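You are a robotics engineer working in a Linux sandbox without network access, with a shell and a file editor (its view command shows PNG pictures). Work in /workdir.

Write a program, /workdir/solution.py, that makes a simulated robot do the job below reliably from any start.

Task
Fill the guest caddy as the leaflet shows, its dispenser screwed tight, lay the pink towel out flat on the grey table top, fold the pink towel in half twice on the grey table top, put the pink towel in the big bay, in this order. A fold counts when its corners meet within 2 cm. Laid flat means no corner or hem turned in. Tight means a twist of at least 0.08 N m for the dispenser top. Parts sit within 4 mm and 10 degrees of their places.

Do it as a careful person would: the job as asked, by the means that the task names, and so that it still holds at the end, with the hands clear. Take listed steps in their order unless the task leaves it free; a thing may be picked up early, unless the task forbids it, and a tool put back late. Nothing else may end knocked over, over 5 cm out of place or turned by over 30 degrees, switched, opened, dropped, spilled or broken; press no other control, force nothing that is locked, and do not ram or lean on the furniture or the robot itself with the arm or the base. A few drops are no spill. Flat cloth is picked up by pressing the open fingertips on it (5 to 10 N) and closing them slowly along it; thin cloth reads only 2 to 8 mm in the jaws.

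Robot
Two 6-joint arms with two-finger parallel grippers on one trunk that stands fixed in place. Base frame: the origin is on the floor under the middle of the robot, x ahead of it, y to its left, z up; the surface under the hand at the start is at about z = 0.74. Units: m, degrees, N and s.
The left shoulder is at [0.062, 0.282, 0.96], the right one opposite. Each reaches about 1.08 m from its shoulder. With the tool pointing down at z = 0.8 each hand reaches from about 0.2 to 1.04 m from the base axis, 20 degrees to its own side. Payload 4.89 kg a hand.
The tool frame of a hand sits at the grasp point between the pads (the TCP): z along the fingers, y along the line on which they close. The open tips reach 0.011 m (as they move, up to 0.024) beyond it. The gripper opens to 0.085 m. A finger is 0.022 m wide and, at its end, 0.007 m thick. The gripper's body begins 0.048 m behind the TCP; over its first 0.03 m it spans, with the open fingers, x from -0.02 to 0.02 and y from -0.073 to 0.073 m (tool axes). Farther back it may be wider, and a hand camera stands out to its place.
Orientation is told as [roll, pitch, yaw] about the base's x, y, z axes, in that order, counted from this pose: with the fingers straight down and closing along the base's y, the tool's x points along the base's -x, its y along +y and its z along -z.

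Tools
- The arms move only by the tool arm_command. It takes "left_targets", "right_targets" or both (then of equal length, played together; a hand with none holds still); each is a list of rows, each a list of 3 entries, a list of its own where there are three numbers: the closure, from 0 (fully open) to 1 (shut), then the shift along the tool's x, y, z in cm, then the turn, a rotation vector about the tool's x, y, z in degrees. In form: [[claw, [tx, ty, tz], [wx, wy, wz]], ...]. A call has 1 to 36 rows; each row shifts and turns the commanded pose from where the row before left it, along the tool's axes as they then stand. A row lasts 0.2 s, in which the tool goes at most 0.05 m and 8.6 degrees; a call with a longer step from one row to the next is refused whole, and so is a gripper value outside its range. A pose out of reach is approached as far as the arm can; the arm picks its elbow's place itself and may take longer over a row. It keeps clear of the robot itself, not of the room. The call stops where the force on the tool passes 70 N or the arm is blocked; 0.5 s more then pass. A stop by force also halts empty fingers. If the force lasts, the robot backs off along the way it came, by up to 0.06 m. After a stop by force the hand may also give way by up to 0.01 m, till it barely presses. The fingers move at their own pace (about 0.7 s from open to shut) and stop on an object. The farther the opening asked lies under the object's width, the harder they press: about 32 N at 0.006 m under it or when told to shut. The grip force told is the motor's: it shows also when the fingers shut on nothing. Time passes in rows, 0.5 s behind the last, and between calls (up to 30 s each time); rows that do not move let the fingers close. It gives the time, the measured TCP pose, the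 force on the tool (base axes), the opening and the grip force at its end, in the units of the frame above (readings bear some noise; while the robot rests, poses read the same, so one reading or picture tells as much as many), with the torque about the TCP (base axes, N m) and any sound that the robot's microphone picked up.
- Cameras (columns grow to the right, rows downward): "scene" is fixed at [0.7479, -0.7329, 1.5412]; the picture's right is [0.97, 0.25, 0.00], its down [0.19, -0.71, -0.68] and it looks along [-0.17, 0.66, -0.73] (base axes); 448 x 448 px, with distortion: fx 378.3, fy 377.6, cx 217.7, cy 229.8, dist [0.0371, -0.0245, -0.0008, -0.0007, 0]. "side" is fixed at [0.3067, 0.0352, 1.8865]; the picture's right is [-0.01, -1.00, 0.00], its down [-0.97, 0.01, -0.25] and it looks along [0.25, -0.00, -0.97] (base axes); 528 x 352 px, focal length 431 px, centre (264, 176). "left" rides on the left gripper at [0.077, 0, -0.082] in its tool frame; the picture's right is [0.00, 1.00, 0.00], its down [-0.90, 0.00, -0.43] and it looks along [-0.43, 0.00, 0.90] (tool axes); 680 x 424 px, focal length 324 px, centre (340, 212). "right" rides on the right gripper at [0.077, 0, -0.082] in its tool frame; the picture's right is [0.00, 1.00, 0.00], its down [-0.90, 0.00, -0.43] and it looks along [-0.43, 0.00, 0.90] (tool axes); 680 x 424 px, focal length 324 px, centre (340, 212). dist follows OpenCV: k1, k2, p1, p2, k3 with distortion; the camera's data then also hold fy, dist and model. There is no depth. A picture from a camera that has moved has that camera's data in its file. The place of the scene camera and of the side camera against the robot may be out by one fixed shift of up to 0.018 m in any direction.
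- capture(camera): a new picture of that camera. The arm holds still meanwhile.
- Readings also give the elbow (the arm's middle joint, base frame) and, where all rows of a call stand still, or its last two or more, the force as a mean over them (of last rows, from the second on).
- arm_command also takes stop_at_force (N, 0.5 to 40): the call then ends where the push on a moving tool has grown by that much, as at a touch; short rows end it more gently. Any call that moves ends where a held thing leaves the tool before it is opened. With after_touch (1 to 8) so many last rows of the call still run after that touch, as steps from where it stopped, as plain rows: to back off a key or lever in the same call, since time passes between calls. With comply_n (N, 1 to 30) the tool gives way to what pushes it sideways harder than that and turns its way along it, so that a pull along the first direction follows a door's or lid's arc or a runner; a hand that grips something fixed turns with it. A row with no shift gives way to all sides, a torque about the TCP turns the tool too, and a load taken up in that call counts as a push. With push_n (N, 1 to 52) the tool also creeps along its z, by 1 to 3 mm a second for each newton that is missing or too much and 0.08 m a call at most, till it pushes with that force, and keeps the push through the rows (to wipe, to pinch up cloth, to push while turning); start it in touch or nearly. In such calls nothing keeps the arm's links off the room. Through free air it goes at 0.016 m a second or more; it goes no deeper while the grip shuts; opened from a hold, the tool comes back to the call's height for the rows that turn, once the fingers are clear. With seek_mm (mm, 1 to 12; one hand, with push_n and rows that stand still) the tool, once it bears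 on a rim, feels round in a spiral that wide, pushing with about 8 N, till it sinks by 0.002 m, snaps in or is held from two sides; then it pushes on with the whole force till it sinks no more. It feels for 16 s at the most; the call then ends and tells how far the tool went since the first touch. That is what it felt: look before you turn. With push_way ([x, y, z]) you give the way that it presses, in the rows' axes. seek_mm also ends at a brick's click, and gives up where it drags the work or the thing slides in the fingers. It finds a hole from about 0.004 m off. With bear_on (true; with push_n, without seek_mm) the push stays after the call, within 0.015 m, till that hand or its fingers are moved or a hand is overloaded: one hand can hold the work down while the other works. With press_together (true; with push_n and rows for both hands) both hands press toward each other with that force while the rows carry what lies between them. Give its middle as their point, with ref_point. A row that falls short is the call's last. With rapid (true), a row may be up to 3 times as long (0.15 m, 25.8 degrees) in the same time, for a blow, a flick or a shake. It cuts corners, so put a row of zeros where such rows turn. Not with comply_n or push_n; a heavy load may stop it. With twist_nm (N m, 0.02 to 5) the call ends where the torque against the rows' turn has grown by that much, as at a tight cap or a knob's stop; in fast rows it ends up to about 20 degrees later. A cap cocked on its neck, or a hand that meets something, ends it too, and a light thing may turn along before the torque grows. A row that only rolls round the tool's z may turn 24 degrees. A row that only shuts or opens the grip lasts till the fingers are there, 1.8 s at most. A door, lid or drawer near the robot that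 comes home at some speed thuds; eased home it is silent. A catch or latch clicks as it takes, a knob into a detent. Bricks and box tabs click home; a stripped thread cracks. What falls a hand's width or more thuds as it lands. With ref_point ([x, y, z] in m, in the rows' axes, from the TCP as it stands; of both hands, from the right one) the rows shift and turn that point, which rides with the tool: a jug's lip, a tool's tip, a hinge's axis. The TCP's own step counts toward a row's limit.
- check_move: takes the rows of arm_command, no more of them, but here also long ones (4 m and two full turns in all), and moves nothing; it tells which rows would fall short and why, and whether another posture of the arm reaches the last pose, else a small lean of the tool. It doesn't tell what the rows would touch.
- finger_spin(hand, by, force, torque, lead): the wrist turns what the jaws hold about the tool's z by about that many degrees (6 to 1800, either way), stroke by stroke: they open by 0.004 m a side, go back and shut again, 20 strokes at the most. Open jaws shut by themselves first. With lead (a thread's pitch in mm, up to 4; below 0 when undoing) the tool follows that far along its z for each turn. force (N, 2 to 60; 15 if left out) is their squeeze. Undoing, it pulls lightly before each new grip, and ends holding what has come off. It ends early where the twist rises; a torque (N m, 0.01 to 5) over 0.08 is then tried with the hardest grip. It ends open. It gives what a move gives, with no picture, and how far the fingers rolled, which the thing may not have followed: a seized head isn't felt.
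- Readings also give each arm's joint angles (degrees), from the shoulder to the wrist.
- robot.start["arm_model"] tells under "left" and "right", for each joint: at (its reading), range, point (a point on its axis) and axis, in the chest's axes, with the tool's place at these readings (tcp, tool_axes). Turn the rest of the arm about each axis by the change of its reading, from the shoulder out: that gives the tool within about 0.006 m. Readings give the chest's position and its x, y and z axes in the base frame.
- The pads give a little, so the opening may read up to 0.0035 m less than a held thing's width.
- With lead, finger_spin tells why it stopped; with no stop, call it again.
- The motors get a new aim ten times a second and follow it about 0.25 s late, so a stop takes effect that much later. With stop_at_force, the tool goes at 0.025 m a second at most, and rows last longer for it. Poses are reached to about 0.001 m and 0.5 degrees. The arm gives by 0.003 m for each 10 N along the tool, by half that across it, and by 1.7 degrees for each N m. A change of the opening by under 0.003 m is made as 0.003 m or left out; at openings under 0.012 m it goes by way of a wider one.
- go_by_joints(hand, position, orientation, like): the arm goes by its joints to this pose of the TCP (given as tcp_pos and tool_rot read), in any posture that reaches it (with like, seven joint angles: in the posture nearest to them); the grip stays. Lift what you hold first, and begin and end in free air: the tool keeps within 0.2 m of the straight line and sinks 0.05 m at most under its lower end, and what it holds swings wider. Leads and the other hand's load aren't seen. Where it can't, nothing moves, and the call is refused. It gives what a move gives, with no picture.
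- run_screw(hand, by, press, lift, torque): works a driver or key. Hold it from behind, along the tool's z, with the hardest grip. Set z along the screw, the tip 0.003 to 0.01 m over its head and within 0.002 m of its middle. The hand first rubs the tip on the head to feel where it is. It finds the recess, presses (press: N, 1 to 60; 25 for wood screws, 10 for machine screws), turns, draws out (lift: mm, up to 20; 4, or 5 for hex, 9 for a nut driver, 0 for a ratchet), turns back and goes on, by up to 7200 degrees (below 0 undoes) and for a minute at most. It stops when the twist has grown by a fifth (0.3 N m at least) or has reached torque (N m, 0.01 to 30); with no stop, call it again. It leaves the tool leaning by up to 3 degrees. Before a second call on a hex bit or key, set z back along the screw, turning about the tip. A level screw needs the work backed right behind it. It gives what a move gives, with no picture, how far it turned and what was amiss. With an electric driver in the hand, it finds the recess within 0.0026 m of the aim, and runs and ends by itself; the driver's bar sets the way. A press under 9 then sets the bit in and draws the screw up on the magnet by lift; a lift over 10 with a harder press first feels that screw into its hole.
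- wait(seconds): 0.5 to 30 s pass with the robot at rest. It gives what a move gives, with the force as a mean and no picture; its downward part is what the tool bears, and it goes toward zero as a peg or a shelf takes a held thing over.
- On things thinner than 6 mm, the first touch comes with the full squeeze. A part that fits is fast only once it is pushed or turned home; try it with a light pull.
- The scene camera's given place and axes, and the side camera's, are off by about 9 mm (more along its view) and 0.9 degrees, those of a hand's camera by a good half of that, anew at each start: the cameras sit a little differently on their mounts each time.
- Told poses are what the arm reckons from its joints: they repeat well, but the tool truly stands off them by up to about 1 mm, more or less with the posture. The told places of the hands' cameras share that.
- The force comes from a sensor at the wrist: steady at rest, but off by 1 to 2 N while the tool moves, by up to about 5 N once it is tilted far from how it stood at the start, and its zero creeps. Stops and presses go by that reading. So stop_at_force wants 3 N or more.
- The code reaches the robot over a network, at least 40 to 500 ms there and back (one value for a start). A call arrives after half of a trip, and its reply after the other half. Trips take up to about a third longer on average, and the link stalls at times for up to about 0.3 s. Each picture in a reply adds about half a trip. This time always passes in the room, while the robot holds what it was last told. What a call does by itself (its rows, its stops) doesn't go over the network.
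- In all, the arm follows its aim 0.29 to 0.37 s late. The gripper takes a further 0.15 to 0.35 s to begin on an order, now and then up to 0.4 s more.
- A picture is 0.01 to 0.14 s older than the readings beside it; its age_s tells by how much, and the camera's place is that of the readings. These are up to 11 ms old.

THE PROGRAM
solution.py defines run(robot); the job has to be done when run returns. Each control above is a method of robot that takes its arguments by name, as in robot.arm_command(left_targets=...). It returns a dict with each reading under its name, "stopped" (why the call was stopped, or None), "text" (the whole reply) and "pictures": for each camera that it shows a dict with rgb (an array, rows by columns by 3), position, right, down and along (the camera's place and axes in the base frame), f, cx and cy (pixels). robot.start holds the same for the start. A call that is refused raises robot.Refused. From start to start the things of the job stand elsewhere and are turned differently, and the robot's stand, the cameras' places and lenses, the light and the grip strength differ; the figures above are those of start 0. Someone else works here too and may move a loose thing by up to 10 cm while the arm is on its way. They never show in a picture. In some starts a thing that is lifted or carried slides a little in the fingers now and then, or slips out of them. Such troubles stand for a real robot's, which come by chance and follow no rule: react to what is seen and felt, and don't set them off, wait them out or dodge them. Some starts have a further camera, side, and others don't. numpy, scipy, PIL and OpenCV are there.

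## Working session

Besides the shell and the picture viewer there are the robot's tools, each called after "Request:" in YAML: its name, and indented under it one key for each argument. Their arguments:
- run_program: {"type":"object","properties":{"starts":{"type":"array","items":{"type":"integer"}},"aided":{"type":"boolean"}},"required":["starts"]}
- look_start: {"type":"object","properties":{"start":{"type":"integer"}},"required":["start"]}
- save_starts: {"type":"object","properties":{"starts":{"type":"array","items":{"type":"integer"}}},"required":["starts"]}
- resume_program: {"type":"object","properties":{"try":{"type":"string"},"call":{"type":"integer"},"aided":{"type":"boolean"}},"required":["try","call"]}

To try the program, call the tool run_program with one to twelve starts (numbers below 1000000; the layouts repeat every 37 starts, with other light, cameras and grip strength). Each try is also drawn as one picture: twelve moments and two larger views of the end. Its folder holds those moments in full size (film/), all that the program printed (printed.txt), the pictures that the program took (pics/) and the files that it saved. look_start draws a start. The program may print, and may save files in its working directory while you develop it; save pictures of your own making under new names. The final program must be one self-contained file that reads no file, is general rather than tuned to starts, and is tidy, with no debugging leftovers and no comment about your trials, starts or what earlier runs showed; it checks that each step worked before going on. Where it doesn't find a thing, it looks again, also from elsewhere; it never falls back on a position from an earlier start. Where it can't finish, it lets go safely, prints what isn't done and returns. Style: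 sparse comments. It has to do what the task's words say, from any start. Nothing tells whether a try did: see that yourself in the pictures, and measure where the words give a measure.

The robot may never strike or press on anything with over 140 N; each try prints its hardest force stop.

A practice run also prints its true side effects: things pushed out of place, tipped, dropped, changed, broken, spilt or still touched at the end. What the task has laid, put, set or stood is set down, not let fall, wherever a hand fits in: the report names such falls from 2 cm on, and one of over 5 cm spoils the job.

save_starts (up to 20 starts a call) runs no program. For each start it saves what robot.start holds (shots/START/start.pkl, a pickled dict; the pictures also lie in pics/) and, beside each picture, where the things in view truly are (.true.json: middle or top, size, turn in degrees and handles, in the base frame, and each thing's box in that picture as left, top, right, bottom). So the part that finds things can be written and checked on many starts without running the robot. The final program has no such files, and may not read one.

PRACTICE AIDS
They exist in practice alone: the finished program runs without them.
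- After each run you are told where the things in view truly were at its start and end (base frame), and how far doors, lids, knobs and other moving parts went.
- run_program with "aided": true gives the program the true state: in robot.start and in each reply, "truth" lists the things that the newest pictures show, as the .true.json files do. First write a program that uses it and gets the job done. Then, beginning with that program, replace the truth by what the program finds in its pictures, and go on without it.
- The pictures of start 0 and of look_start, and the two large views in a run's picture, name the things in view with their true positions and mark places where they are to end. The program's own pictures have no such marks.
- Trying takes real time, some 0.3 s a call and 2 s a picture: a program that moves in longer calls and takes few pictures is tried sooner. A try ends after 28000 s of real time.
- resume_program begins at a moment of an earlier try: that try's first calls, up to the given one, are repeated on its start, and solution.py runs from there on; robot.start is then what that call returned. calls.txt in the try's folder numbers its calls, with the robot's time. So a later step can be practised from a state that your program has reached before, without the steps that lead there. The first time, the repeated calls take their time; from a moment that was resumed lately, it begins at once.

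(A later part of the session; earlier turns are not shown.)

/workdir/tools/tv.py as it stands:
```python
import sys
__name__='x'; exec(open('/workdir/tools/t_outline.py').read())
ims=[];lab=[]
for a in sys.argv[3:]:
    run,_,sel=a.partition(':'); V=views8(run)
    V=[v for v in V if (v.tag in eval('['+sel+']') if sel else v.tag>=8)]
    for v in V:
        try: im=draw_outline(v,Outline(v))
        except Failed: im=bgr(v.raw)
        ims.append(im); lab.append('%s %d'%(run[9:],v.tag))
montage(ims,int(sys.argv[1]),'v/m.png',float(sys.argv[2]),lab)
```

Request:
run_program:
  starts: [17,54,91,128,165,202,16,53,90,33,70,107]
  aided: true

```text
start 17: the program ran to its end; ended at 179 s after 75 calls; force stops 0; side effects: none; picture: runs/022_start17/film.png
truly, at the start (base frame, m): square dispenser bottle middle [0.724, -0.418, 0.765], turned -95.0 degrees; round guest jar middle [0.5, -0.495, 0.779], turned 90.0 degrees; wooden jar lid middle [0.505, -0.405, 0.763], turned 90.0 degrees; oblong soap holder middle [0.47, -0.654, 0.751], turned 77.0 degrees; yellow guest soap middle [0.37, -0.403, 0.764], turned -51.0 degrees; dispenser top middle [0.696, -0.515, 0.754], turned -3.0 degrees; pink towel middle [0.528, -0.225, 0.759], its own corners [[0.567, -0.34, 0.745], [0.612, -0.237, 0.751], [0.643, -0.104, 0.743], [0.534, -0.307, 0.8]], 30% lying open; grey table top top [0.695, -0.1, 0.74], turned -90.0 degrees; big bay top [0.495, 0.136, 0.746], turned -90.0 degrees; guest caddy middle [0.495, 0.18, 0.755], turned -90.0 degrees; guest set board middle [0.495, -0.45, 0.782], turned -90.0 degrees; blue t-shirt middle [0.683, -0.706, 0.772], its own corners (two of the hem, then the upper outer ends) [[0.604, -0.71, 0.741], [0.676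, -0.702, 0.741], [0.732, -0.804, 0.741], [0.628, -0.629, 0.741]], the middle of its top edge [0.767, -0.729, 0.745], 21% lying open
truly, at the end (base frame, m): square dispenser bottle middle [0.724, -0.418, 0.765], turned -95.0 degrees; round guest jar middle [0.5, -0.524, 0.779], turned 90.0 degrees; wooden jar lid middle [0.505, -0.435, 0.763], turned 90.0 degrees; oblong soap holder middle [0.47, -0.654, 0.751], turned 77.0 degrees; yellow guest soap middle [0.37, -0.433, 0.764], turned -51.0 degrees; dispenser top middle [0.691, -0.524, 0.751], turned -29.0 degrees; pink towel middle [0.545, -0.161, 0.745], its own corners [[0.673, -0.357, 0.743], [0.415, -0.367, 0.743], [0.415, 0.048, 0.745], [0.684, 0.03, 0.743]], 89% lying open; grey table top top [0.695, -0.1, 0.74], turned -90.0 degrees; big bay top [0.495, 0.17, 0.746], turned -90.0 degrees; guest caddy middle [0.495, 0.214, 0.755], turned -90.0 degrees; caddy leaflet middle [0.882, -0.068, 0.873], turned -95.0 degrees

start 54: the program ran to its end; ended at 215 s after 92 calls; force stops 0; side effects: none; picture: runs/022_start54/film.png
truly, at the start (base frame, m): square dispenser bottle middle [0.724, -0.418, 0.765], turned -95.0 degrees; round guest jar middle [0.5, -0.495, 0.779], turned 90.0 degrees; wooden jar lid middle [0.505, -0.405, 0.763], turned 90.0 degrees; oblong soap holder middle [0.47, -0.654, 0.751], turned 77.0 degrees; yellow guest soap middle [0.37, -0.403, 0.764], turned -51.0 degrees; dispenser top middle [0.696, -0.515, 0.754], turned -3.0 degrees; pink towel middle [0.528, -0.225, 0.759], its own corners [[0.567, -0.34, 0.745], [0.612, -0.237, 0.751], [0.643, -0.104, 0.743], [0.534, -0.307, 0.8]], 30% lying open; grey table top top [0.695, -0.1, 0.74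], turned -90.0 degrees; big bay top [0.495, 0.136, 0.746], turned -90.0 degrees; caddy leaflet middle [0.882, -0.068, 0.873], turned -95.0 degrees; guest caddy middle [0.495, 0.18, 0.755], turned -90.0 degrees; guest set board middle [0.495, -0.45, 0.782], turned -90.0 degrees
truly, at the end (base frame, m): square dispenser bottle middle [0.724, -0.418, 0.765], turned -95.0 degrees; round guest jar middle [0.501, -0.523, 0.779], turned 90.0 degrees; wooden jar lid middle [0.505, -0.434, 0.763], turned 90.0 degrees; oblong soap holder middle [0.47, -0.654, 0.751], turned 77.0 degrees; yellow guest soap middle [0.371, -0.432, 0.764], turned -51.0 degrees; dispenser top middle [0.692, -0.523, 0.751], turned -30.0 degrees; pink towel middle [0.503, 0.171, 0.763], its own corners [[0.397, 0.111, 0.75], [0.428, 0.11, 0.749], [0.424, 0.089, 0.76], [0.427, 0.102, 0.758]], 26% lying open; grey table top top [0.695, -0.1, 0.74], turned -90.0 degrees; big bay top [0.495, 0.17, 0.746], turned -90.0 degrees; guest caddy middle [0.495, 0.214, 0.755], turned -90.0 degrees; guest set board middle [0.496, -0.479, 0.782], turned -90.0 degrees; blue t-shirt middle [0.683, -0.706, 0.772], its own corners (two of the hem, then the upper outer ends) [[0.604, -0.71, 0.741], [0.676, -0.702, 0.741], [0.732, -0.804, 0.741], [0.628, -0.629, 0.741]], the middle of its top edge [0.767, -0.729, 0.745], 21% lying open; caddy leaflet middle [0.882, -0.068, 0.873], turned -95.0 degrees

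start 91: the program ran to its end; ended at 249 s after 110 calls; force stops 0; side effects: none; picture: runs/022_start91/film.png
truly, at the start (base frame, m): square dispenser bottle middle [0.724, -0.418, 0.765], turned -95.0 degrees; round guest jar middle [0.5, -0.495, 0.779], turned 90.0 degrees; wooden jar lid middle [0.505, -0.405, 0.763], turned 90.0 degrees; oblong soap holder middle [0.47, -0.654, 0.751], turned 77.0 degrees; yellow guest soap middle [0.37, -0.403, 0.764], turned -51.0 degrees; dispenser top middle [0.696, -0.515, 0.754], turned -3.0 degrees; pink towel middle [0.528, -0.225, 0.759], its own corners [[0.567, -0.34, 0.745], [0.612, -0.237, 0.751], [0.643, -0.104, 0.743], [0.534, -0.307, 0.8]], 30% lying open; grey table top top [0.695, -0.1, 0.74], turned -90.0 degrees; big bay top [0.495, 0.136, 0.746], turned -90.0 degrees; guest caddy middle [0.495, 0.18, 0.755], turned -90.0 degrees; caddy leaflet middle [0.882, -0.068, 0.873], turned -95.0 degrees; guest set board middle [0.495, -0.45, 0.782], turned -90.0 degrees
truly, at the end (base frame, m): square dispenser bottle middle [0.724, -0.418, 0.765], turned -95.0 degrees; round guest jar middle [0.5, -0.524, 0.779], turned 90.0 degrees; wooden jar lid middle [0.504, -0.434, 0.763], turned 91.0 degrees; oblong soap holder middle [0.47, -0.654, 0.751], turned 77.0 degrees; yellow guest soap middle [0.369, -0.433, 0.764], turned -51.0 degrees; dispenser top middle [0.69, -0.524, 0.751], turned -29.0 degrees; pink towel middle [0.504, 0.161, 0.762], its own corners [[0.46, 0.235, 0.749], [0.426, 0.235, 0.749], [0.415, 0.233, 0.752], [0.396, 0.231, 0.75]], 26% lying open; grey table top top [0.695, -0.1, 0.74], turned -90.0 degrees; big bay top [0.494, 0.17, 0.746], turned -90.0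 degrees; guest caddy middle [0.494, 0.214, 0.755], turned -90.0 degrees; guest set board middle [0.495, -0.479, 0.782], turned -90.0 degrees; blue t-shirt middle [0.683, -0.706, 0.772], its own corners (two of the hem, then the upper outer ends) [[0.604, -0.71, 0.741], [0.676, -0.702, 0.741], [0.732, -0.804, 0.741], [0.628, -0.629, 0.741]], the middle of its top edge [0.767, -0.729, 0.745], 21% lying open; caddy leaflet middle [0.882, -0.068, 0.873], turned -95.0 degrees

start 128: the program ran to its end; ended at 251 s after 105 calls; force stops 0; side effects: none; picture: runs/022_start128/film.png
truly, at the start (base frame, m): square dispenser bottle middle [0.724, -0.418, 0.765], turned -95.0 degrees; round guest jar middle [0.5, -0.495, 0.779], turned 90.0 degrees; wooden jar lid middle [0.505, -0.405, 0.763], turned 90.0 degrees; oblong soap holder middle [0.47, -0.654, 0.751], turned 77.0 degrees; yellow guest soap middle [0.37, -0.403, 0.764], turned -51.0 degrees; dispenser top middle [0.696, -0.515, 0.754], turned -3.0 degrees; pink towel middle [0.528, -0.225, 0.759], its own corners [[0.567, -0.34, 0.745], [0.612, -0.237, 0.751], [0.643, -0.104, 0.743], [0.534, -0.307, 0.8]], 30% lying open; grey table top top [0.695, -0.1, 0.74], turned -90.0 degrees; big bay top [0.495, 0.136, 0.746], turned -90.0 degrees; guest caddy middle [0.495, 0.18, 0.755], turned -90.0 degrees; guest set board middle [0.495, -0.45, 0.782], turned -90.0 degrees; caddy leaflet middle [0.882, -0.068, 0.873], turned -95.0 degrees
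truly, at the end (base frame, m): square dispenser bottle middle [0.724, -0.418, 0.765], turned -95.0 degrees; round guest jar middle [0.5, -0.524, 0.779], turned 90.0 degrees; wooden jar lid middle [0.547, -0.469, 0.763], turned 99.0 degrees; oblong soap holder middle [0.47, -0.654, 0.751], turned 77.0 degrees; yellow guest soap middle [0.37, -0.432, 0.764], turned -51.0 degrees; dispenser top middle [0.692, -0.525, 0.751], turned -29.0 degrees; pink towel middle [0.488, 0.175, 0.763], its own corners [[0.41, 0.111, 0.75], [0.42, 0.163, 0.748], [0.396, 0.104, 0.759], [0.394, 0.121, 0.752]], 25% lying open; grey table top top [0.695, -0.1, 0.74], turned -90.0 degrees; big bay top [0.495, 0.17, 0.746], turned -90.0 degrees; guest caddy middle [0.495, 0.214, 0.755], turned -90.0 degrees; guest set board middle [0.495, -0.479, 0.782], turned -90.0 degrees; blue t-shirt middle [0.683, -0.706, 0.772], its own corners (two of the hem, then the upper outer ends) [[0.604, -0.71, 0.741], [0.676, -0.702, 0.741], [0.732, -0.804, 0.741], [0.628, -0.629, 0.741]], the middle of its top edge [0.767, -0.729, 0.745], 21% lying open; caddy leaflet middle [0.882, -0.068, 0.873], turned -95.0 degrees

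start 165: the program ran to its end; ended at 189 s after 75 calls; force stops 0; side effects: none; picture: runs/022_start165/film.png
truly, at the start (base frame, m): square dispenser bottle middle [0.724, -0.418, 0.765], turned -95.0 degrees; round guest jar middle [0.5, -0.495, 0.779], turned 90.0 degrees; wooden jar lid middle [0.505, -0.405, 0.763], turned 90.0 degrees; oblong soap holder middle [0.47, -0.654, 0.751], turned 77.0 degrees; yellow guest soap middle [0.37, -0.403, 0.764], turned -51.0 degrees; dispenser top middle [0.696, -0.515, 0.754], turned -3.0 degrees; pink towel middle [0.528, -0.225, 0.759], its own corners [[0.567, -0.34, 0.745], [0.612, -0.237, 0.751], [0.643, -0.104, 0.743], [0.534, -0.307, 0.8]], 30% lying open; grey table top top [0.695, -0.1, 0.74], turned -90.0 degrees; big bay top [0.495, 0.136, 0.746], turned -90.0 degrees; guest set board middle [0.495, -0.45, 0.782], turned -90.0 degrees; caddy leaflet middle [0.882, -0.068, 0.873], turned -95.0 degrees; guest caddy middle [0.495, 0.18, 0.755], turned -90.0 degrees
truly, at the end (base frame, m): square dispenser bottle middle [0.724, -0.418, 0.765], turned -95.0 degrees; round guest jar middle [0.498, -0.524, 0.779], turned 89.0 degrees; wooden jar lid middle [0.504, -0.435, 0.763], turned 89.0 degrees; oblong soap holder middle [0.47, -0.654, 0.751], turned 77.0 degrees; yellow guest soap middle [0.369, -0.43, 0.764], turned -52.0 degrees; dispenser top middle [0.686, -0.519, 0.755], turned 57.0 degrees; pink towel middle [0.545, -0.162, 0.744], its own corners [[0.627, -0.365, 0.743], [0.414, -0.368, 0.743], [0.417, 0.048, 0.743], [0.691, 0.037, 0.743]], 92% lying open; grey table top top [0.695, -0.1, 0.74], turned -90.0 degrees; big bay top [0.495, 0.171, 0.746], turned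 -90.0 degrees; guest caddy middle [0.495, 0.215, 0.755], turned -90.0 degrees; caddy leaflet middle [0.882, -0.068, 0.873], turned -95.0 degrees

start 202: the program ran to its end; ended at 269 s after 106 calls; force stops 0; side effects: none; picture: runs/022_start202/film.png
truly, at the start (base frame, m): square dispenser bottle middle [0.724, -0.418, 0.765], turned -95.0 degrees; round guest jar middle [0.5, -0.495, 0.779], turned 90.0 degrees; wooden jar lid middle [0.505, -0.405, 0.763], turned 90.0 degrees; oblong soap holder middle [0.47, -0.654, 0.751], turned 77.0 degrees; yellow guest soap middle [0.37, -0.403, 0.764], turned -51.0 degrees; dispenser top middle [0.696, -0.515, 0.754], turned -3.0 degrees; pink towel middle [0.528, -0.225, 0.759], its own corners [[0.567, -0.34, 0.745], [0.612, -0.237, 0.751], [0.643, -0.104, 0.743], [0.534, -0.307, 0.8]], 30% lying open; grey table top top [0.695, -0.1, 0.74], turned -90.0 degrees; big bay top [0.495, 0.136, 0.746], turned -90.0 degrees; guest caddy middle [0.495, 0.18, 0.755], turned -90.0 degrees; caddy leaflet middle [0.882, -0.068, 0.873], turned -95.0 degrees; guest set board middle [0.495, -0.45, 0.782], turned -90.0 degrees
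truly, at the end (base frame, m): square dispenser bottle middle [0.724, -0.418, 0.765], turned -95.0 degrees; round guest jar middle [0.499, -0.525, 0.779], turned 90.0 degrees; wooden jar lid middle [0.504, -0.435, 0.763], turned 90.0 degrees; oblong soap holder middle [0.47, -0.654, 0.751], turned 77.0 degrees; yellow guest soap middle [0.37, -0.433, 0.764], turned -52.0 degrees; dispenser top middle [0.691, -0.525, 0.751], turned -28.0 degrees; pink towel middle [0.492, 0.162, 0.762], its own corners [[0.452, 0.224, 0.749], [0.405, 0.216, 0.749], [0.396, 0.219, 0.749], [0.391, 0.217, 0.755]], 24% lying open; grey table top top [0.695, -0.1, 0.74], turned -90.0 degrees; big bay top [0.494, 0.17, 0.746], turned -90.0 degrees; guest caddy middle [0.494, 0.214, 0.755], turned -90.0 degrees; guest set board middle [0.494, -0.48, 0.782], turned -90.0 degrees; blue t-shirt middle [0.683, -0.706, 0.772], its own corners (two of the hem, then the upper outer ends) [[0.604, -0.71, 0.741], [0.676, -0.702, 0.741], [0.732, -0.804, 0.741], [0.628, -0.629, 0.741]], the middle of its top edge [0.767, -0.729, 0.745], 21% lying open; caddy leaflet middle [0.882, -0.068, 0.873], turned -95.0 degrees

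start 16: the program ran to its end; ended at 213 s after 86 calls; force stops 0; side effects: none; picture: runs/022_start16/film.png
truly, at the start (base frame, m): square dispenser bottle middle [0.677, -0.445, 0.785], turned -70.0 degrees; round guest jar middle [0.439, -0.494, 0.779], turned 90.0 degrees; wooden jar lid middle [0.48, -0.404, 0.763], turned -134.0 degrees; oblong soap holder middle [0.372, -0.62, 0.751], turned -75.0 degrees; yellow guest soap middle [0.342, -0.426, 0.764], turned -107.0 degrees; dispenser top middle [0.569, -0.371, 0.774], turned 16.0 degrees; pink towel middle [0.477, -0.157, 0.76], its own corners [[0.499, -0.278, 0.744], [0.577, -0.151, 0.759], [0.609, -0.058, 0.744], [0.458, -0.243, 0.797]], 31% lying open; grey table top top [0.645, -0.1, 0.74], turned -90.0 degrees; big bay top [0.445, 0.136, 0.746], turned -90.0 degrees; caddy leaflet middle [0.743, -0.09, 0.873], turned -88.0 degrees; guest caddy middle [0.445, 0.18, 0.755], turned -90.0 degrees; guest set board middle [0.434, -0.449, 0.782], turned -90.0 degrees
truly, at the end (base frame, m): square dispenser bottle middle [0.677, -0.445, 0.785], turned -70.0 degrees; round guest jar middle [0.439, -0.525, 0.779], turned 90.0 degrees; wooden jar lid middle [0.48, -0.436, 0.763], turned -134.0 degrees; oblong soap holder middle [0.372, -0.62, 0.751], turned -75.0 degrees; yellow guest soap middle [0.342, -0.457, 0.764], turned -108.0 degrees; dispenser top middle [0.567, -0.405, 0.774], turned 38.0 degrees; pink towel middle [0.43, 0.171, 0.76], its own corners [[0.33, 0.142, 0.756], [0.369, 0.139, 0.749], [0.339, 0.094, 0.753], [0.325, 0.132, 0.765]], 27% lying open; grey table top top [0.645, -0.1, 0.74], turned -90.0 degrees; big bay top [0.445, 0.17, 0.746],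 turned -90.0 degrees; guest set board middle [0.434, -0.481, 0.782], turned -90.0 degrees; guest caddy middle [0.445, 0.214, 0.755], turned -90.0 degrees; caddy leaflet middle [0.743, -0.09, 0.873], turned -88.0 degrees; blue t-shirt middle [0.633, -0.706, 0.772], its own corners (two of the hem, then the upper outer ends) [[0.554, -0.71, 0.741], [0.626, -0.702, 0.741], [0.682, -0.804, 0.741], [0.578, -0.629, 0.741]], the middle of its top edge [0.717, -0.729, 0.745], 21% lying open

start 53: the program ran to its end; ended at 262 s after 101 calls; force stops 0; side effects: none; picture: runs/022_start53/film.png
truly, at the start (base frame, m): square dispenser bottle middle [0.677, -0.445, 0.785], turned -70.0 degrees; round guest jar middle [0.439, -0.494, 0.779], turned 90.0 degrees; wooden jar lid middle [0.48, -0.404, 0.763], turned -134.0 degrees; oblong soap holder middle [0.372, -0.62, 0.751], turned -75.0 degrees; yellow guest soap middle [0.342, -0.426, 0.764], turned -107.0 degrees; dispenser top middle [0.569, -0.371, 0.774], turned 16.0 degrees; pink towel middle [0.477, -0.157, 0.76], its own corners [[0.499, -0.278, 0.744], [0.577, -0.151, 0.759], [0.609, -0.058, 0.744], [0.458, -0.243, 0.797]], 31% lying open; grey table top top [0.645, -0.1, 0.74], turned -90.0 degrees; big bay top [0.445, 0.136, 0.746], turned -90.0 degrees; caddy leaflet middle [0.743, -0.09, 0.873], turned -88.0 degrees; guest caddy middle [0.445, 0.18, 0.755], turned -90.0 degrees; guest set board middle [0.434, -0.449, 0.782], turned -90.0 degrees
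truly, at the end (base frame, m): square dispenser bottle middle [0.677, -0.445, 0.785], turned -70.0 degrees; round guest jar middle [0.439, -0.525, 0.779], turned 90.0 degrees; wooden jar lid middle [0.48, -0.435, 0.763], turned -134.0 degrees; oblong soap holder middle [0.372, -0.62, 0.751], turned -75.0 degrees; yellow guest soap middle [0.342, -0.457, 0.764], turned -107.0 degrees; dispenser top middle [0.566, -0.403, 0.774], turned 42.0 degrees; pink towel middle [0.449, 0.169, 0.76], its own corners [[0.382, 0.093, 0.767], [0.346, 0.114, 0.75], [0.362, 0.114, 0.758], [0.35, 0.11, 0.761]], 24% lying open; grey table top top [0.645, -0.1, 0.74], turned -90.0 degrees; big bay top [0.443, 0.181, 0.746], turned -88.0 degrees; guest set board middle [0.434, -0.48, 0.782], turned -90.0 degrees; guest caddy middle [0.441, 0.225, 0.755], turned -88.0 degrees; caddy leaflet middle [0.743, -0.09, 0.873], turned -88.0 degrees; blue t-shirt middle [0.633, -0.706, 0.772], its own corners (two of the hem, then the upper outer ends) [[0.554, -0.71, 0.741], [0.626, -0.702, 0.741], [0.682, -0.804, 0.741], [0.578, -0.629, 0.741]], the middle of its top edge [0.717, -0.729, 0.745], 21% lying open

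start 90: the program ran to its end; ended at 238 s after 104 calls; force stops 0; side effects: none; picture: runs/022_start90/film.png
truly, at the start (base frame, m): square dispenser bottle middle [0.677, -0.445, 0.785], turned -70.0 degrees; round guest jar middle [0.439, -0.494, 0.779], turned 90.0 degrees; wooden jar lid middle [0.48, -0.404, 0.763], turned -134.0 degrees; oblong soap holder middle [0.372, -0.62, 0.751], turned -75.0 degrees; yellow guest soap middle [0.342, -0.426, 0.764], turned -107.0 degrees; dispenser top middle [0.569, -0.371, 0.774], turned 16.0 degrees; pink towel middle [0.477, -0.157, 0.76], its own corners [[0.499, -0.278, 0.744], [0.577, -0.151, 0.759], [0.609, -0.058, 0.744], [0.458, -0.243, 0.797]], 31% lying open; grey table top top [0.645, -0.1, 0.74], turned -90.0 degrees; big bay top [0.445, 0.136, 0.746], turned -90.0 degrees; guest set board middle [0.434, -0.449, 0.782], turned -90.0 degrees; guest caddy middle [0.445, 0.18, 0.755], turned -90.0 degrees; blue t-shirt middle [0.633, -0.706, 0.772], its own corners (two of the hem, then the upper outer ends) [[0.554, -0.71, 0.741], [0.626, -0.702, 0.741], [0.682, -0.804, 0.741], [0.578, -0.629, 0.741]], the middle of its top edge [0.717, -0.729, 0.745], 21% lying open
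truly, at the end (base frame, m): square dispenser bottle middle [0.677, -0.445, 0.785], turned -70.0 degrees; round guest jar middle [0.441, -0.522, 0.779], turned 90.0 degrees; wooden jar lid middle [0.482, -0.433, 0.763], turned -134.0 degrees; oblong soap holder middle [0.372, -0.62, 0.751], turned -75.0 degrees; yellow guest soap middle [0.344, -0.456, 0.764], turned -107.0 degrees; dispenser top middle [0.568, -0.4, 0.774], turned 37.0 degrees; pink towel middle [0.458, 0.172, 0.761], its own corners [[0.403, 0.252, 0.749], [0.369, 0.247, 0.749], [0.356, 0.23, 0.751], [0.348, 0.226, 0.756]], 27% lying open; grey table top top [0.645, -0.1, 0.74], turned -90.0 degrees; big bay top [0.445, 0.171, 0.746], turned -90.0 degrees; guest caddy middle [0.445, 0.215, 0.755], turned -90.0 degrees; guest set board middle [0.436, -0.478, 0.782], turned -90.0 degrees; caddy leaflet middle [0.743, -0.09, 0.873], turned -88.0 degrees; blue t-shirt middle [0.633, -0.706, 0.772], its own corners (two of the hem, then the upper outer ends) [[0.554, -0.71, 0.741], [0.626, -0.702, 0.741], [0.682, -0.804, 0.741], [0.578, -0.629, 0.741]], the middle of its top edge [0.717, -0.729, 0.745], 21% lying open

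start 33: the program ran to its end; ended at 274 s after 112 calls; force stops 0; side effects: none; picture: runs/022_start33/film.png
truly, at the start (base frame, m): square dispenser bottle middle [0.522, -0.487, 0.794], turned 77.0 degrees; round guest jar middle [0.616, -0.445, 0.779], turned 93.0 degrees; wooden jar lid middle [0.616, -0.355, 0.763], turned 93.0 degrees; oblong soap holder middle [0.793, -0.347, 0.757], turned 65.0 degrees; yellow guest soap middle [0.698, -0.464, 0.764], turned -96.0 degrees; dispenser top middle [0.43, -0.325, 0.762], turned -155.0 degrees; pink towel middle [0.618, -0.184, 0.759], its own corners [[0.652, -0.306, 0.745], [0.736, -0.185, 0.743], [0.746, -0.079, 0.744], [0.601, -0.272, 0.794]], 32% lying open; grey table top top [0.795, -0.05, 0.74], turned -90.0 degrees; big bay top [0.595, 0.186, 0.746], turned -90.0 degrees; guest caddy middle [0.595, 0.23, 0.755], turned -90.0 degrees; guest set board middle [0.608, -0.401, 0.782], turned -87.0 degrees; caddy leaflet middle [0.907, -0.043, 0.873], turned -77.0 degrees
truly, at the end (base frame, m): square dispenser bottle middle [0.514, -0.51, 0.794], turned 73.0 degrees; round guest jar middle [0.61, -0.474, 0.779], turned 90.0 degrees; wooden jar lid middle [0.614, -0.385, 0.763], turned 90.0 degrees; oblong soap holder middle [0.79, -0.377, 0.757], turned 76.0 degrees; yellow guest soap middle [0.691, -0.496, 0.764], turned -98.0 degrees; dispenser top middle [0.443, -0.329, 0.753], turned -37.0 degrees; pink towel middle [0.579, 0.218, 0.761], its own corners [[0.523, 0.198, 0.748], [0.536, 0.185, 0.749], [0.488, 0.146, 0.76], [0.478, 0.174, 0.758]], 26% lying open; grey table top top [0.795, -0.05, 0.74], turned -90.0 degrees; big bay top [0.595, 0.219, 0.746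], turned -90.0 degrees; guest caddy middle [0.595, 0.263, 0.755], turned -90.0 degrees; guest set board middle [0.604, -0.43, 0.782], turned -90.0 degrees; caddy leaflet middle [0.907, -0.043, 0.873], turned -77.0 degrees; blue t-shirt middle [0.783, -0.656, 0.772], its own corners (two of the hem, then the upper outer ends) [[0.704, -0.66, 0.741], [0.776, -0.652, 0.741], [0.832, -0.754, 0.741], [0.728, -0.579, 0.741]], the middle of its top edge [0.867, -0.679, 0.745], 21% lying open

start 70: the program ran to its end; ended at 174 s after 75 calls; force stops 0; side effects: none; picture: runs/022_start70/film.png
truly, at the start (base frame, m): square dispenser bottle middle [0.522, -0.487, 0.794], turned 77.0 degrees; round guest jar middle [0.616, -0.445, 0.779], turned 93.0 degrees; wooden jar lid middle [0.616, -0.355, 0.763], turned 93.0 degrees; oblong soap holder middle [0.793, -0.347, 0.757], turned 65.0 degrees; yellow guest soap middle [0.698, -0.464, 0.764], turned -96.0 degrees; dispenser top middle [0.43, -0.325, 0.762], turned -155.0 degrees; pink towel middle [0.618, -0.184, 0.759], its own corners [[0.652, -0.306, 0.745], [0.736, -0.185, 0.743], [0.746, -0.079, 0.744], [0.601, -0.272, 0.794]], 32% lying open; grey table top top [0.795, -0.05, 0.74], turned -90.0 degrees; big bay top [0.595, 0.186, 0.746], turned -90.0 degrees; guest caddy middle [0.595, 0.23, 0.755], turned -90.0 degrees; guest set board middle [0.608, -0.401, 0.782], turned -87.0 degrees; caddy leaflet middle [0.907, -0.043, 0.873], turned -77.0 degrees
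truly, at the end (base frame, m): square dispenser bottle middle [0.515, -0.511, 0.794], turned 74.0 degrees; round guest jar middle [0.611, -0.475, 0.779], turned 90.0 degrees; wooden jar lid middle [0.615, -0.386, 0.763], turned 91.0 degrees; oblong soap holder middle [0.79, -0.378, 0.757], turned 75.0 degrees; yellow guest soap middle [0.692, -0.497, 0.764], turned -98.0 degrees; dispenser top middle [0.442, -0.33, 0.753], turned -33.0 degrees; pink towel middle [0.595, -0.107, 0.743], its own corners [[0.728, -0.312, 0.743], [0.468, -0.309, 0.766], [0.466, 0.104, 0.743], [0.738, 0.094, 0.743]], 100% lying open; grey table top top [0.795, -0.05, 0.74], turned -90.0 degrees; big bay top [0.595, 0.218, 0.746], turned -90.0 degrees; guest caddy middle [0.595, 0.262, 0.755], turned -90.0 degrees; caddy leaflet middle [0.907, -0.043, 0.873], turned -77.0 degrees

start 107: the program ran to its end; ended at 250 s after 106 calls; force stops 0; side effects: none; picture: runs/022_start107/film.png
truly, at the start (base frame, m): square dispenser bottle middle [0.522, -0.487, 0.794], turned 77.0 degrees; round guest jar middle [0.616, -0.445, 0.779], turned 93.0 degrees; wooden jar lid middle [0.616, -0.355, 0.763], turned 93.0 degrees; oblong soap holder middle [0.793, -0.347, 0.757], turned 65.0 degrees; yellow guest soap middle [0.698, -0.464, 0.764], turned -96.0 degrees; dispenser top middle [0.43, -0.325, 0.762], turned -155.0 degrees; pink towel middle [0.618, -0.184, 0.759], its own corners [[0.652, -0.306, 0.745], [0.736, -0.185, 0.743], [0.746, -0.079, 0.744], [0.601, -0.272, 0.794]], 32% lying open; grey table top top [0.795, -0.05, 0.74], turned -90.0 degrees; big bay top [0.595, 0.186, 0.746], turned -90.0 degrees; guest caddy middle [0.595, 0.23, 0.755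], turned -90.0 degrees; guest set board middle [0.608, -0.401, 0.782], turned -87.0 degrees; caddy leaflet middle [0.907, -0.043, 0.873], turned -77.0 degrees
truly, at the end (base frame, m): square dispenser bottle middle [0.513, -0.507, 0.794], turned 72.0 degrees; round guest jar middle [0.61, -0.473, 0.779], turned 89.0 degrees; wooden jar lid middle [0.685, -0.42, 0.763], turned 84.0 degrees; oblong soap holder middle [0.79, -0.377, 0.757], turned 77.0 degrees; yellow guest soap middle [0.691, -0.496, 0.764], turned -99.0 degrees; dispenser top middle [0.431, -0.326, 0.759], turned -61.0 degrees; pink towel middle [0.582, 0.217, 0.761], its own corners [[0.507, 0.291, 0.749], [0.495, 0.279, 0.749], [0.498, 0.291, 0.772], [0.515, 0.277, 0.774]], 25% lying open; grey table top top [0.795, -0.05, 0.74], turned -90.0 degrees; big bay top [0.595, 0.221, 0.746], turned -90.0 degrees; guest caddy middle [0.595, 0.265, 0.755], turned -90.0 degrees; guest set board middle [0.605, -0.429, 0.782], turned -90.0 degrees; caddy leaflet middle [0.907, -0.043, 0.873], turned -77.0 degrees; blue t-shirt middle [0.783, -0.656, 0.772], its own corners (two of the hem, then the upper outer ends) [[0.704, -0.66, 0.741], [0.776, -0.652, 0.741], [0.832, -0.754, 0.741], [0.728, -0.579, 0.741]], the middle of its top edge [0.867, -0.679, 0.745], 21% lying open
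```

```bash
cd /workdir; python tools/tf.py 022 17 54 91 128 165 202 16 53 90 33 70 107
```

```text
17 {38 0.305} l2:6.1 t0.5 r0:6.3 (d.458) l3:4.4 (e.340) {119 0.926} l2:5.7 r-1:6.3 (e.380) {149 1.021} l3:5.7 r0:4.4 (e.385) {178 0.939}

54 {35 0.308} l2:5.3 t0.7 r0:5.3 (d.481) l3:5.5 (e.381) {119 1.046FLAT} l-1:5.5 r-1:4.1 l-1:8.4 l-1:11.3
   150s strip [0.153,0.426] (14,-4,4) (-17,4,5)
   186s pack  [0.158,0.247] (33,36,3) (-27,-3,5) (-16,-11,9) (8,-22,10) max 71
   214s pack  [0.211,0.168] (9,7,9) (-22,8,10) (8,-1,18) (5,-14,20) max 34
91 {36 0.305} l2:5.9 t3.5 t0.6 r0:5.9 (d.459) l3:5.9 (e.383) {130 0.961} l2:5.3 r1:4.3 (e.380) {159 1.019FLAT} l3:5.6 r0:5.6 l-1:9.2 l-1:8.9
   193s strip [0.144,0.435] (-6,0,10) (17,3,9)
   220s pack  [0.162,0.236] (24,-49,3) (-5,10,3) (-8,20,10) (-10,19,16) max 76
   248s pack  [0.23,0.151] (36,2,9) (2,2,9) (-28,-2,10) (-9,0,12) max 64
128 {36 0.303} l2:6.0 t1.6 t0.5 r0:4.4 (d.459) l3:6.4 (e.382) {135 0.963} l2:6.0 r1:6.4 (e.378) {166 1.021FLAT} l-1:4.4 r-1:4.4 l-1:10.3 l-1:14.7
   194s strip [0.148,0.426] (-5,2,8) (-8,3,7)
   223s pack  [0.158,0.227] (5,-14,3) (8,1,6) (-1,8,9) (-14,3,15) max 25
   251s pack  [0.201,0.168] (15,38,8) (5,-14,10) (-11,-4,12) (-9,-21,19) max 63
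165 {39 0.310} l2:5.6 t0.7 r0:5.9 (d.455) l3:5.6 (e.337) {126 0.929} l2:4.5 r1:6.4 (e.382) {157 0.925} l3:5.6 r0:3.9 (e.385) {188 0.971}

202 {42 0.305} l2:4.4 t0.7 r0:6.0 (d.464) l3:4.4 (e.381) {133 0.963} l2:6.0 r1:6.0 (e.382) {167 1.033FLAT} l3:4.0 r0:4.4 l-1:10.0 l-1:16.4
   207s strip [0.147,0.442] (-16,0,10) (-34,-2,9)
   238s pack  [0.148,0.228] (10,-58,3) (-5,13,3) (0,23,8) (-3,22,15) max 81
   269s pack  [0.22,0.151] (41,5,9) (-6,-3,9) (-15,0,9) (-20,-2,15) max 61
16 {38 0.314} l2:6.1 t0.7 r0:5.7 (d.471) l3:5.7 (e.382) {122 1.031FLAT} l-1:4.2 r-1:4.2 l-1:8.7 l-1:10.3
   151s strip [0.152,0.426] (-7,0,8) (-27,18,14)
   183s pack  [0.174,0.228] (11,-9,3) (-29,-8,3) (1,12,3) (18,6,4) max 48
   213s pack  [0.206,0.172] (28,12,9) (-2,-33,13) (-11,15,16) (-16,5,25) max 54
53 {42 0.313} l2:4.3 t1.8 t0.8 r0:7.4 (d.395) (e.388) {122 0.743} l3:3.9 r0:4.7 (e.381) {156 1.025FLAT} l-1:3.9 r-1:3.9 l-1:8.6 l-1:14.0
   190s strip [0.156,0.425] (-7,-6,7) (-11,-3,11)
   230s pack  [0.16,0.226] (-30,-9,8) (11,21,8) (12,-11,14) (6,-2,18) max 50
   262s pack  [0.2,0.164] (-14,6,10) (2,6,18) (-10,2,21) (22,-15,27) max 41
90 {36 0.313} l2:6.1 t0.4 r0:8.5 (d.456) l3:4.4 (e.357) {116 0.955} l2:4.4 r1:5.4 (e.383) {144 1.031FLAT} l3:4.4 r0:5.4 l-1:8.8 l-1:10.9
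   179s strip [0.143,0.433] (-10,-2,10) (-11,-4,10)
   209s pack  [0.156,0.229] (12,-40,3) (0,3,3) (-4,17,4) (-6,19,11) max 61
   237s pack  [0.224,0.159] (34,13,9) (0,8,9) (-13,-9,11) (-21,-13,16) max 60
33 {35 0.351} l2:4.1 t0.7 r0:4.1 (d.450) l3:4.1 (e.334) {117 0.926} l2:4.1 r1:4.1 (e.383) {148 0.945} l3:4.1 r0:4.3 (e.385) {179 1.045FLAT} l-1:4.1 r-1:4.1 l-1:9.6 l-1:12.7
   210s strip [0.152,0.428] (-6,1,9) (-8,3,14)
   246s pack  [0.17,0.231] (28,-13,2) (-18,20,3) (17,-22,4) (-28,16,8) max 63
   274s pack  [0.208,0.168] (17,22,8) (30,9,9) (-28,-2,18) (-18,-30,20) max 62
70 {36 0.355} l2:4.8 t0.6 r0:6.4 (d.458) l3:6.8 (e.340) {117 0.957} l2:6.4 r1:6.4 (e.383) {145 0.949} l3:6.4 r0:6.8 (e.385) {174 1.047}

107 {37 0.353} l2:6.2 t0.5 r0:5.9 (d.458) l3:5.9 (e.337) {122 0.926} l2:5.9 r1:6.2 (e.378) {155 1.038FLAT} l3:5.9 r0:3.9 l-1:9.7 l-1:14.0
   191s strip [0.15,0.437] (-14,1,9) (-15,-1,11)
   221s pack  [0.151,0.228] (7,-17,3) (1,20,3) (1,0,14) (-8,-3,25) max 37
   250s pack  [0.2,0.154] (3,7,9) (-9,-5,9) (-6,7,32) (11,-7,34) max 22
```

```bash
cd /workdir; for s in 17 165 70 33 128 202; do grep -B2 "area 0.9" runs/022_start$s/log.txt | grep pic | awk -v s=$s '{printf "022_start%s:%s ", s, $3}'; done > /tmp/sel; cat /tmp/sel; python tools/tv.py 3 0.66 $(cat /tmp/sel); grep -h pressed runs/022_start{33,128}/log.txt | head
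```

```text
022_start17:11 022_start17:13 022_start165:11 022_start165:12 022_start165:13 022_start70:11 022_start70:12 022_start33:11 022_start33:12 022_start128:12 022_start202:11  112 pressed l [0.708,0.058,0.767] yaw -90 F [-0.5,-0.2,3.1] gap 43.9 
 112 pressed r [0.709,-0.275,0.773] yaw 90 F [-1.0,0.0,2.3] gap 43.9 
 143 pressed l [0.469,0.081,0.772] yaw -90 F [0.4,0.8,0.4] gap 43.9 
 143 pressed r [0.47,-0.3,0.771] yaw 90 F [0.7,-0.1,0.3] gap 43.9 
 174 pressed l [0.709,0.081,0.766] yaw -90 F [-0.9,0.1,3.0] gap 44.4 
 174 pressed r [0.709,-0.303,0.766] yaw 90 F [-1.0,-0.2,2.6] gap 44.4 
 130 pressed l [0.657,0.031,0.766] yaw -90 F [-1.0,-0.8,3.1] gap 43.9 
 130 pressed r [0.657,-0.348,0.766] yaw 90 F [-1.1,-0.3,2.2] gap 44.9 
 161 pressed l [0.418,0.028,0.771] yaw -90 F [0.4,-0.4,-0.3] gap 43.9 
 161 pressed r [0.418,-0.349,0.77] yaw 90 F [0.1,0.1,-0.4] gap 43.7 
```

View /workdir/v/m.png

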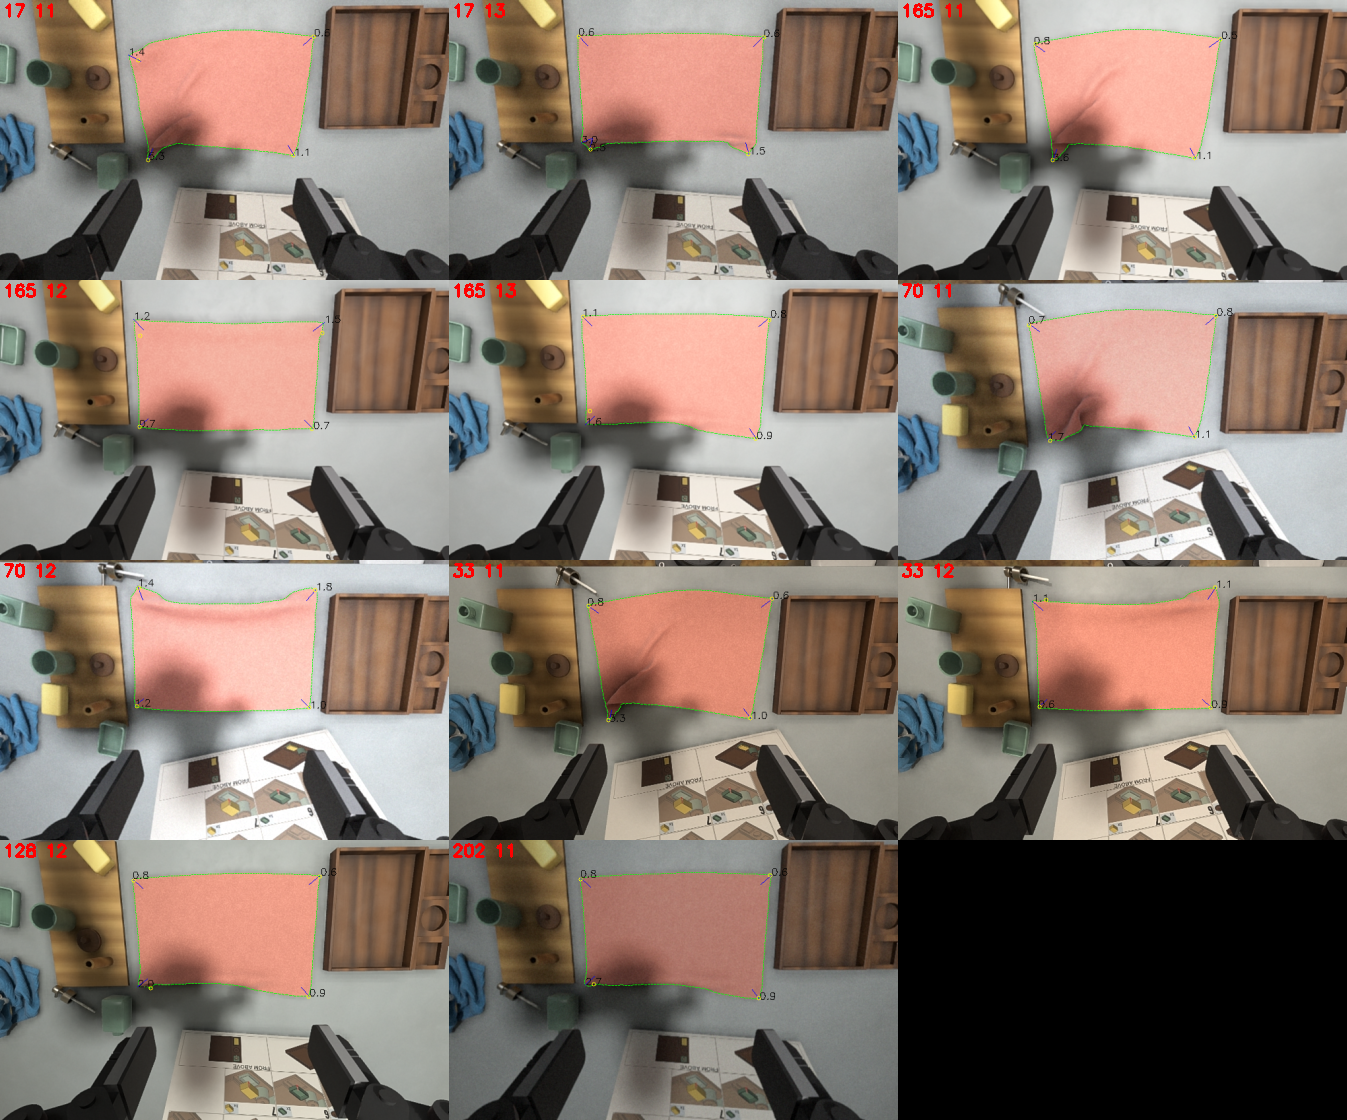

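```bash
cd /workdir; for s in 54 128 16 53 33; do n=$(grep -c "pic " runs/022_start$s/log.txt); echo $s $n; grep -A14 FLAT runs/022_start$s/log.txt | grep "Tp\|  T " | cut -c1-150; done; for s in 54 128 16 53 33; do k=$(grep -B2 FLAT runs/022_start$s/log.txt | grep pic | awk '{print $3}'); n=$(grep -c "pic " runs/022_start$s/log.txt); printf "022_start$s:$((k+1)),$((n-2)),$((n-1)) "; done > /tmp/sel;  python tools/tv.py 3 0.66 $(cat /tmp/sel)
```

```text
54 17
 137   Tp [[0.558,-0.364,0.76],[0.546,-0.36,0.76],[0.544,0.053,0.757],[0.566,0.049,0.759]] 0.130 0.895 sides [0.013,0.413,0.022,0.413]
 143   Tp [[0.48,-0.366,0.744],[0.465,-0.361,0.743],[0.467,0.055,0.745],[0.484,0.051,0.743]] 0.500 0.771 sides [0.016,0.416,0.018,0.417]
 150   T [[0.485,-0.367,0.744],[0.471,-0.363,0.743],[0.464,0.054,0.745],[0.481,0.05,0.743]] 0.510 0.761 sides [0.015,0.417,0.018,0.417]
 165   Tp [[0.492,0.024,0.766],[0.449,0.011,0.789],[0.479,0.058,1.161],[0.491,0.044,1.151]] 0.070 1.170 sides [0.05,0.376,0.021,0.386]
128 17
 181   Tp [[0.539,-0.367,0.757],[0.513,-0.366,0.753],[0.526,0.045,0.756],[0.544,0.042,0.755]] 0.150 0.890 sides [0.026,0.411,0.018,0.409]
 187   Tp [[0.468,-0.371,0.743],[0.459,-0.368,0.747],[0.462,0.046,0.748],[0.468,0.044,0.743]] 0.500 0.765 sides [0.01,0.414,0.008,0.415]
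 194   T [[0.464,-0.37,0.743],[0.456,-0.367,0.747],[0.46,0.045,0.748],[0.465,0.043,0.743]] 0.510 0.762 sides [0.009,0.412,0.007,0.413]
 210   Tp [[0.489,-0.157,0.751],[0.484,-0.165,0.756],[0.467,-0.146,0.762],[0.48,-0.152,0.753]] 0.070 0.971 sides [0.011,0.026,0.017,0.01]
16 15
 137   Tp [[0.484,-0.364,0.758],[0.461,-0.363,0.758],[0.46,0.05,0.76],[0.481,0.048,0.76]] 0.130 0.895 sides [0.023,0.413,0.021,0.412]
 144   Tp [[0.395,-0.366,0.743],[0.389,-0.365,0.748],[0.395,0.05,0.755],[0.423,0.032,0.742]] 0.490 0.764 sides [0.008,0.415,0.036,0.399]
 151   T [[0.394,-0.364,0.743],[0.387,-0.364,0.748],[0.397,0.051,0.754],[0.424,0.033,0.742]] 0.510 0.760 sides [0.009,0.415,0.035,0.398]
 169   Tp [[0.412,-0.173,0.749],[0.405,-0.182,0.756],[0.371,-0.133,0.777],[0.403,-0.177,0.754]] 0.080 0.968 sides [0.013,0.063,0.059,0.011]
53 18
 175   Tp [[0.465,-0.363,0.759],[0.476,-0.356,0.759],[0.459,0.053,0.762],[0.436,0.05,0.76]] 0.150 0.895 sides [0.013,0.409,0.023,0.414]
 182   Tp [[0.393,-0.369,0.747],[0.401,-0.363,0.743],[0.385,0.052,0.743],[0.372,0.048,0.752]] 0.500 0.769 sides [0.011,0.415,0.016,0.418]
 190   T [[0.395,-0.369,0.747],[0.402,-0.363,0.743],[0.385,0.051,0.743],[0.374,0.048,0.751]] 0.520 0.758 sides [0.01,0.414,0.014,0.418]
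 207   Tp [[0.358,0.017,0.793],[0.38,0.02,0.784],[0.393,0.045,1.134],[0.386,0.05,1.147]] 0.070 1.174 sides [0.024,0.351,0.016,0.357]
33 17
 196   Tp [[0.602,-0.319,0.756],[0.571,-0.312,0.758],[0.596,0.097,0.755],[0.613,0.097,0.755]] 0.140 0.890 sides [0.032,0.41,0.017,0.416]
 203   Tp [[0.521,-0.32,0.743],[0.512,-0.316,0.754],[0.513,0.097,0.749],[0.521,0.098,0.743]] 0.490 0.764 sides [0.015,0.413,0.01,0.418]
 210   T [[0.523,-0.319,0.743],[0.515,-0.316,0.754],[0.514,0.097,0.749],[0.52,0.096,0.743]] 0.510 0.761 sides [0.014,0.413,0.009,0.415]
 232   Tp [[0.556,-0.129,0.743],[0.546,-0.138,0.756],[0.532,-0.055,0.764],[0.515,-0.101,0.754]] 0.080 0.965 sides [0.019,0.085,0.05,0.051]
```

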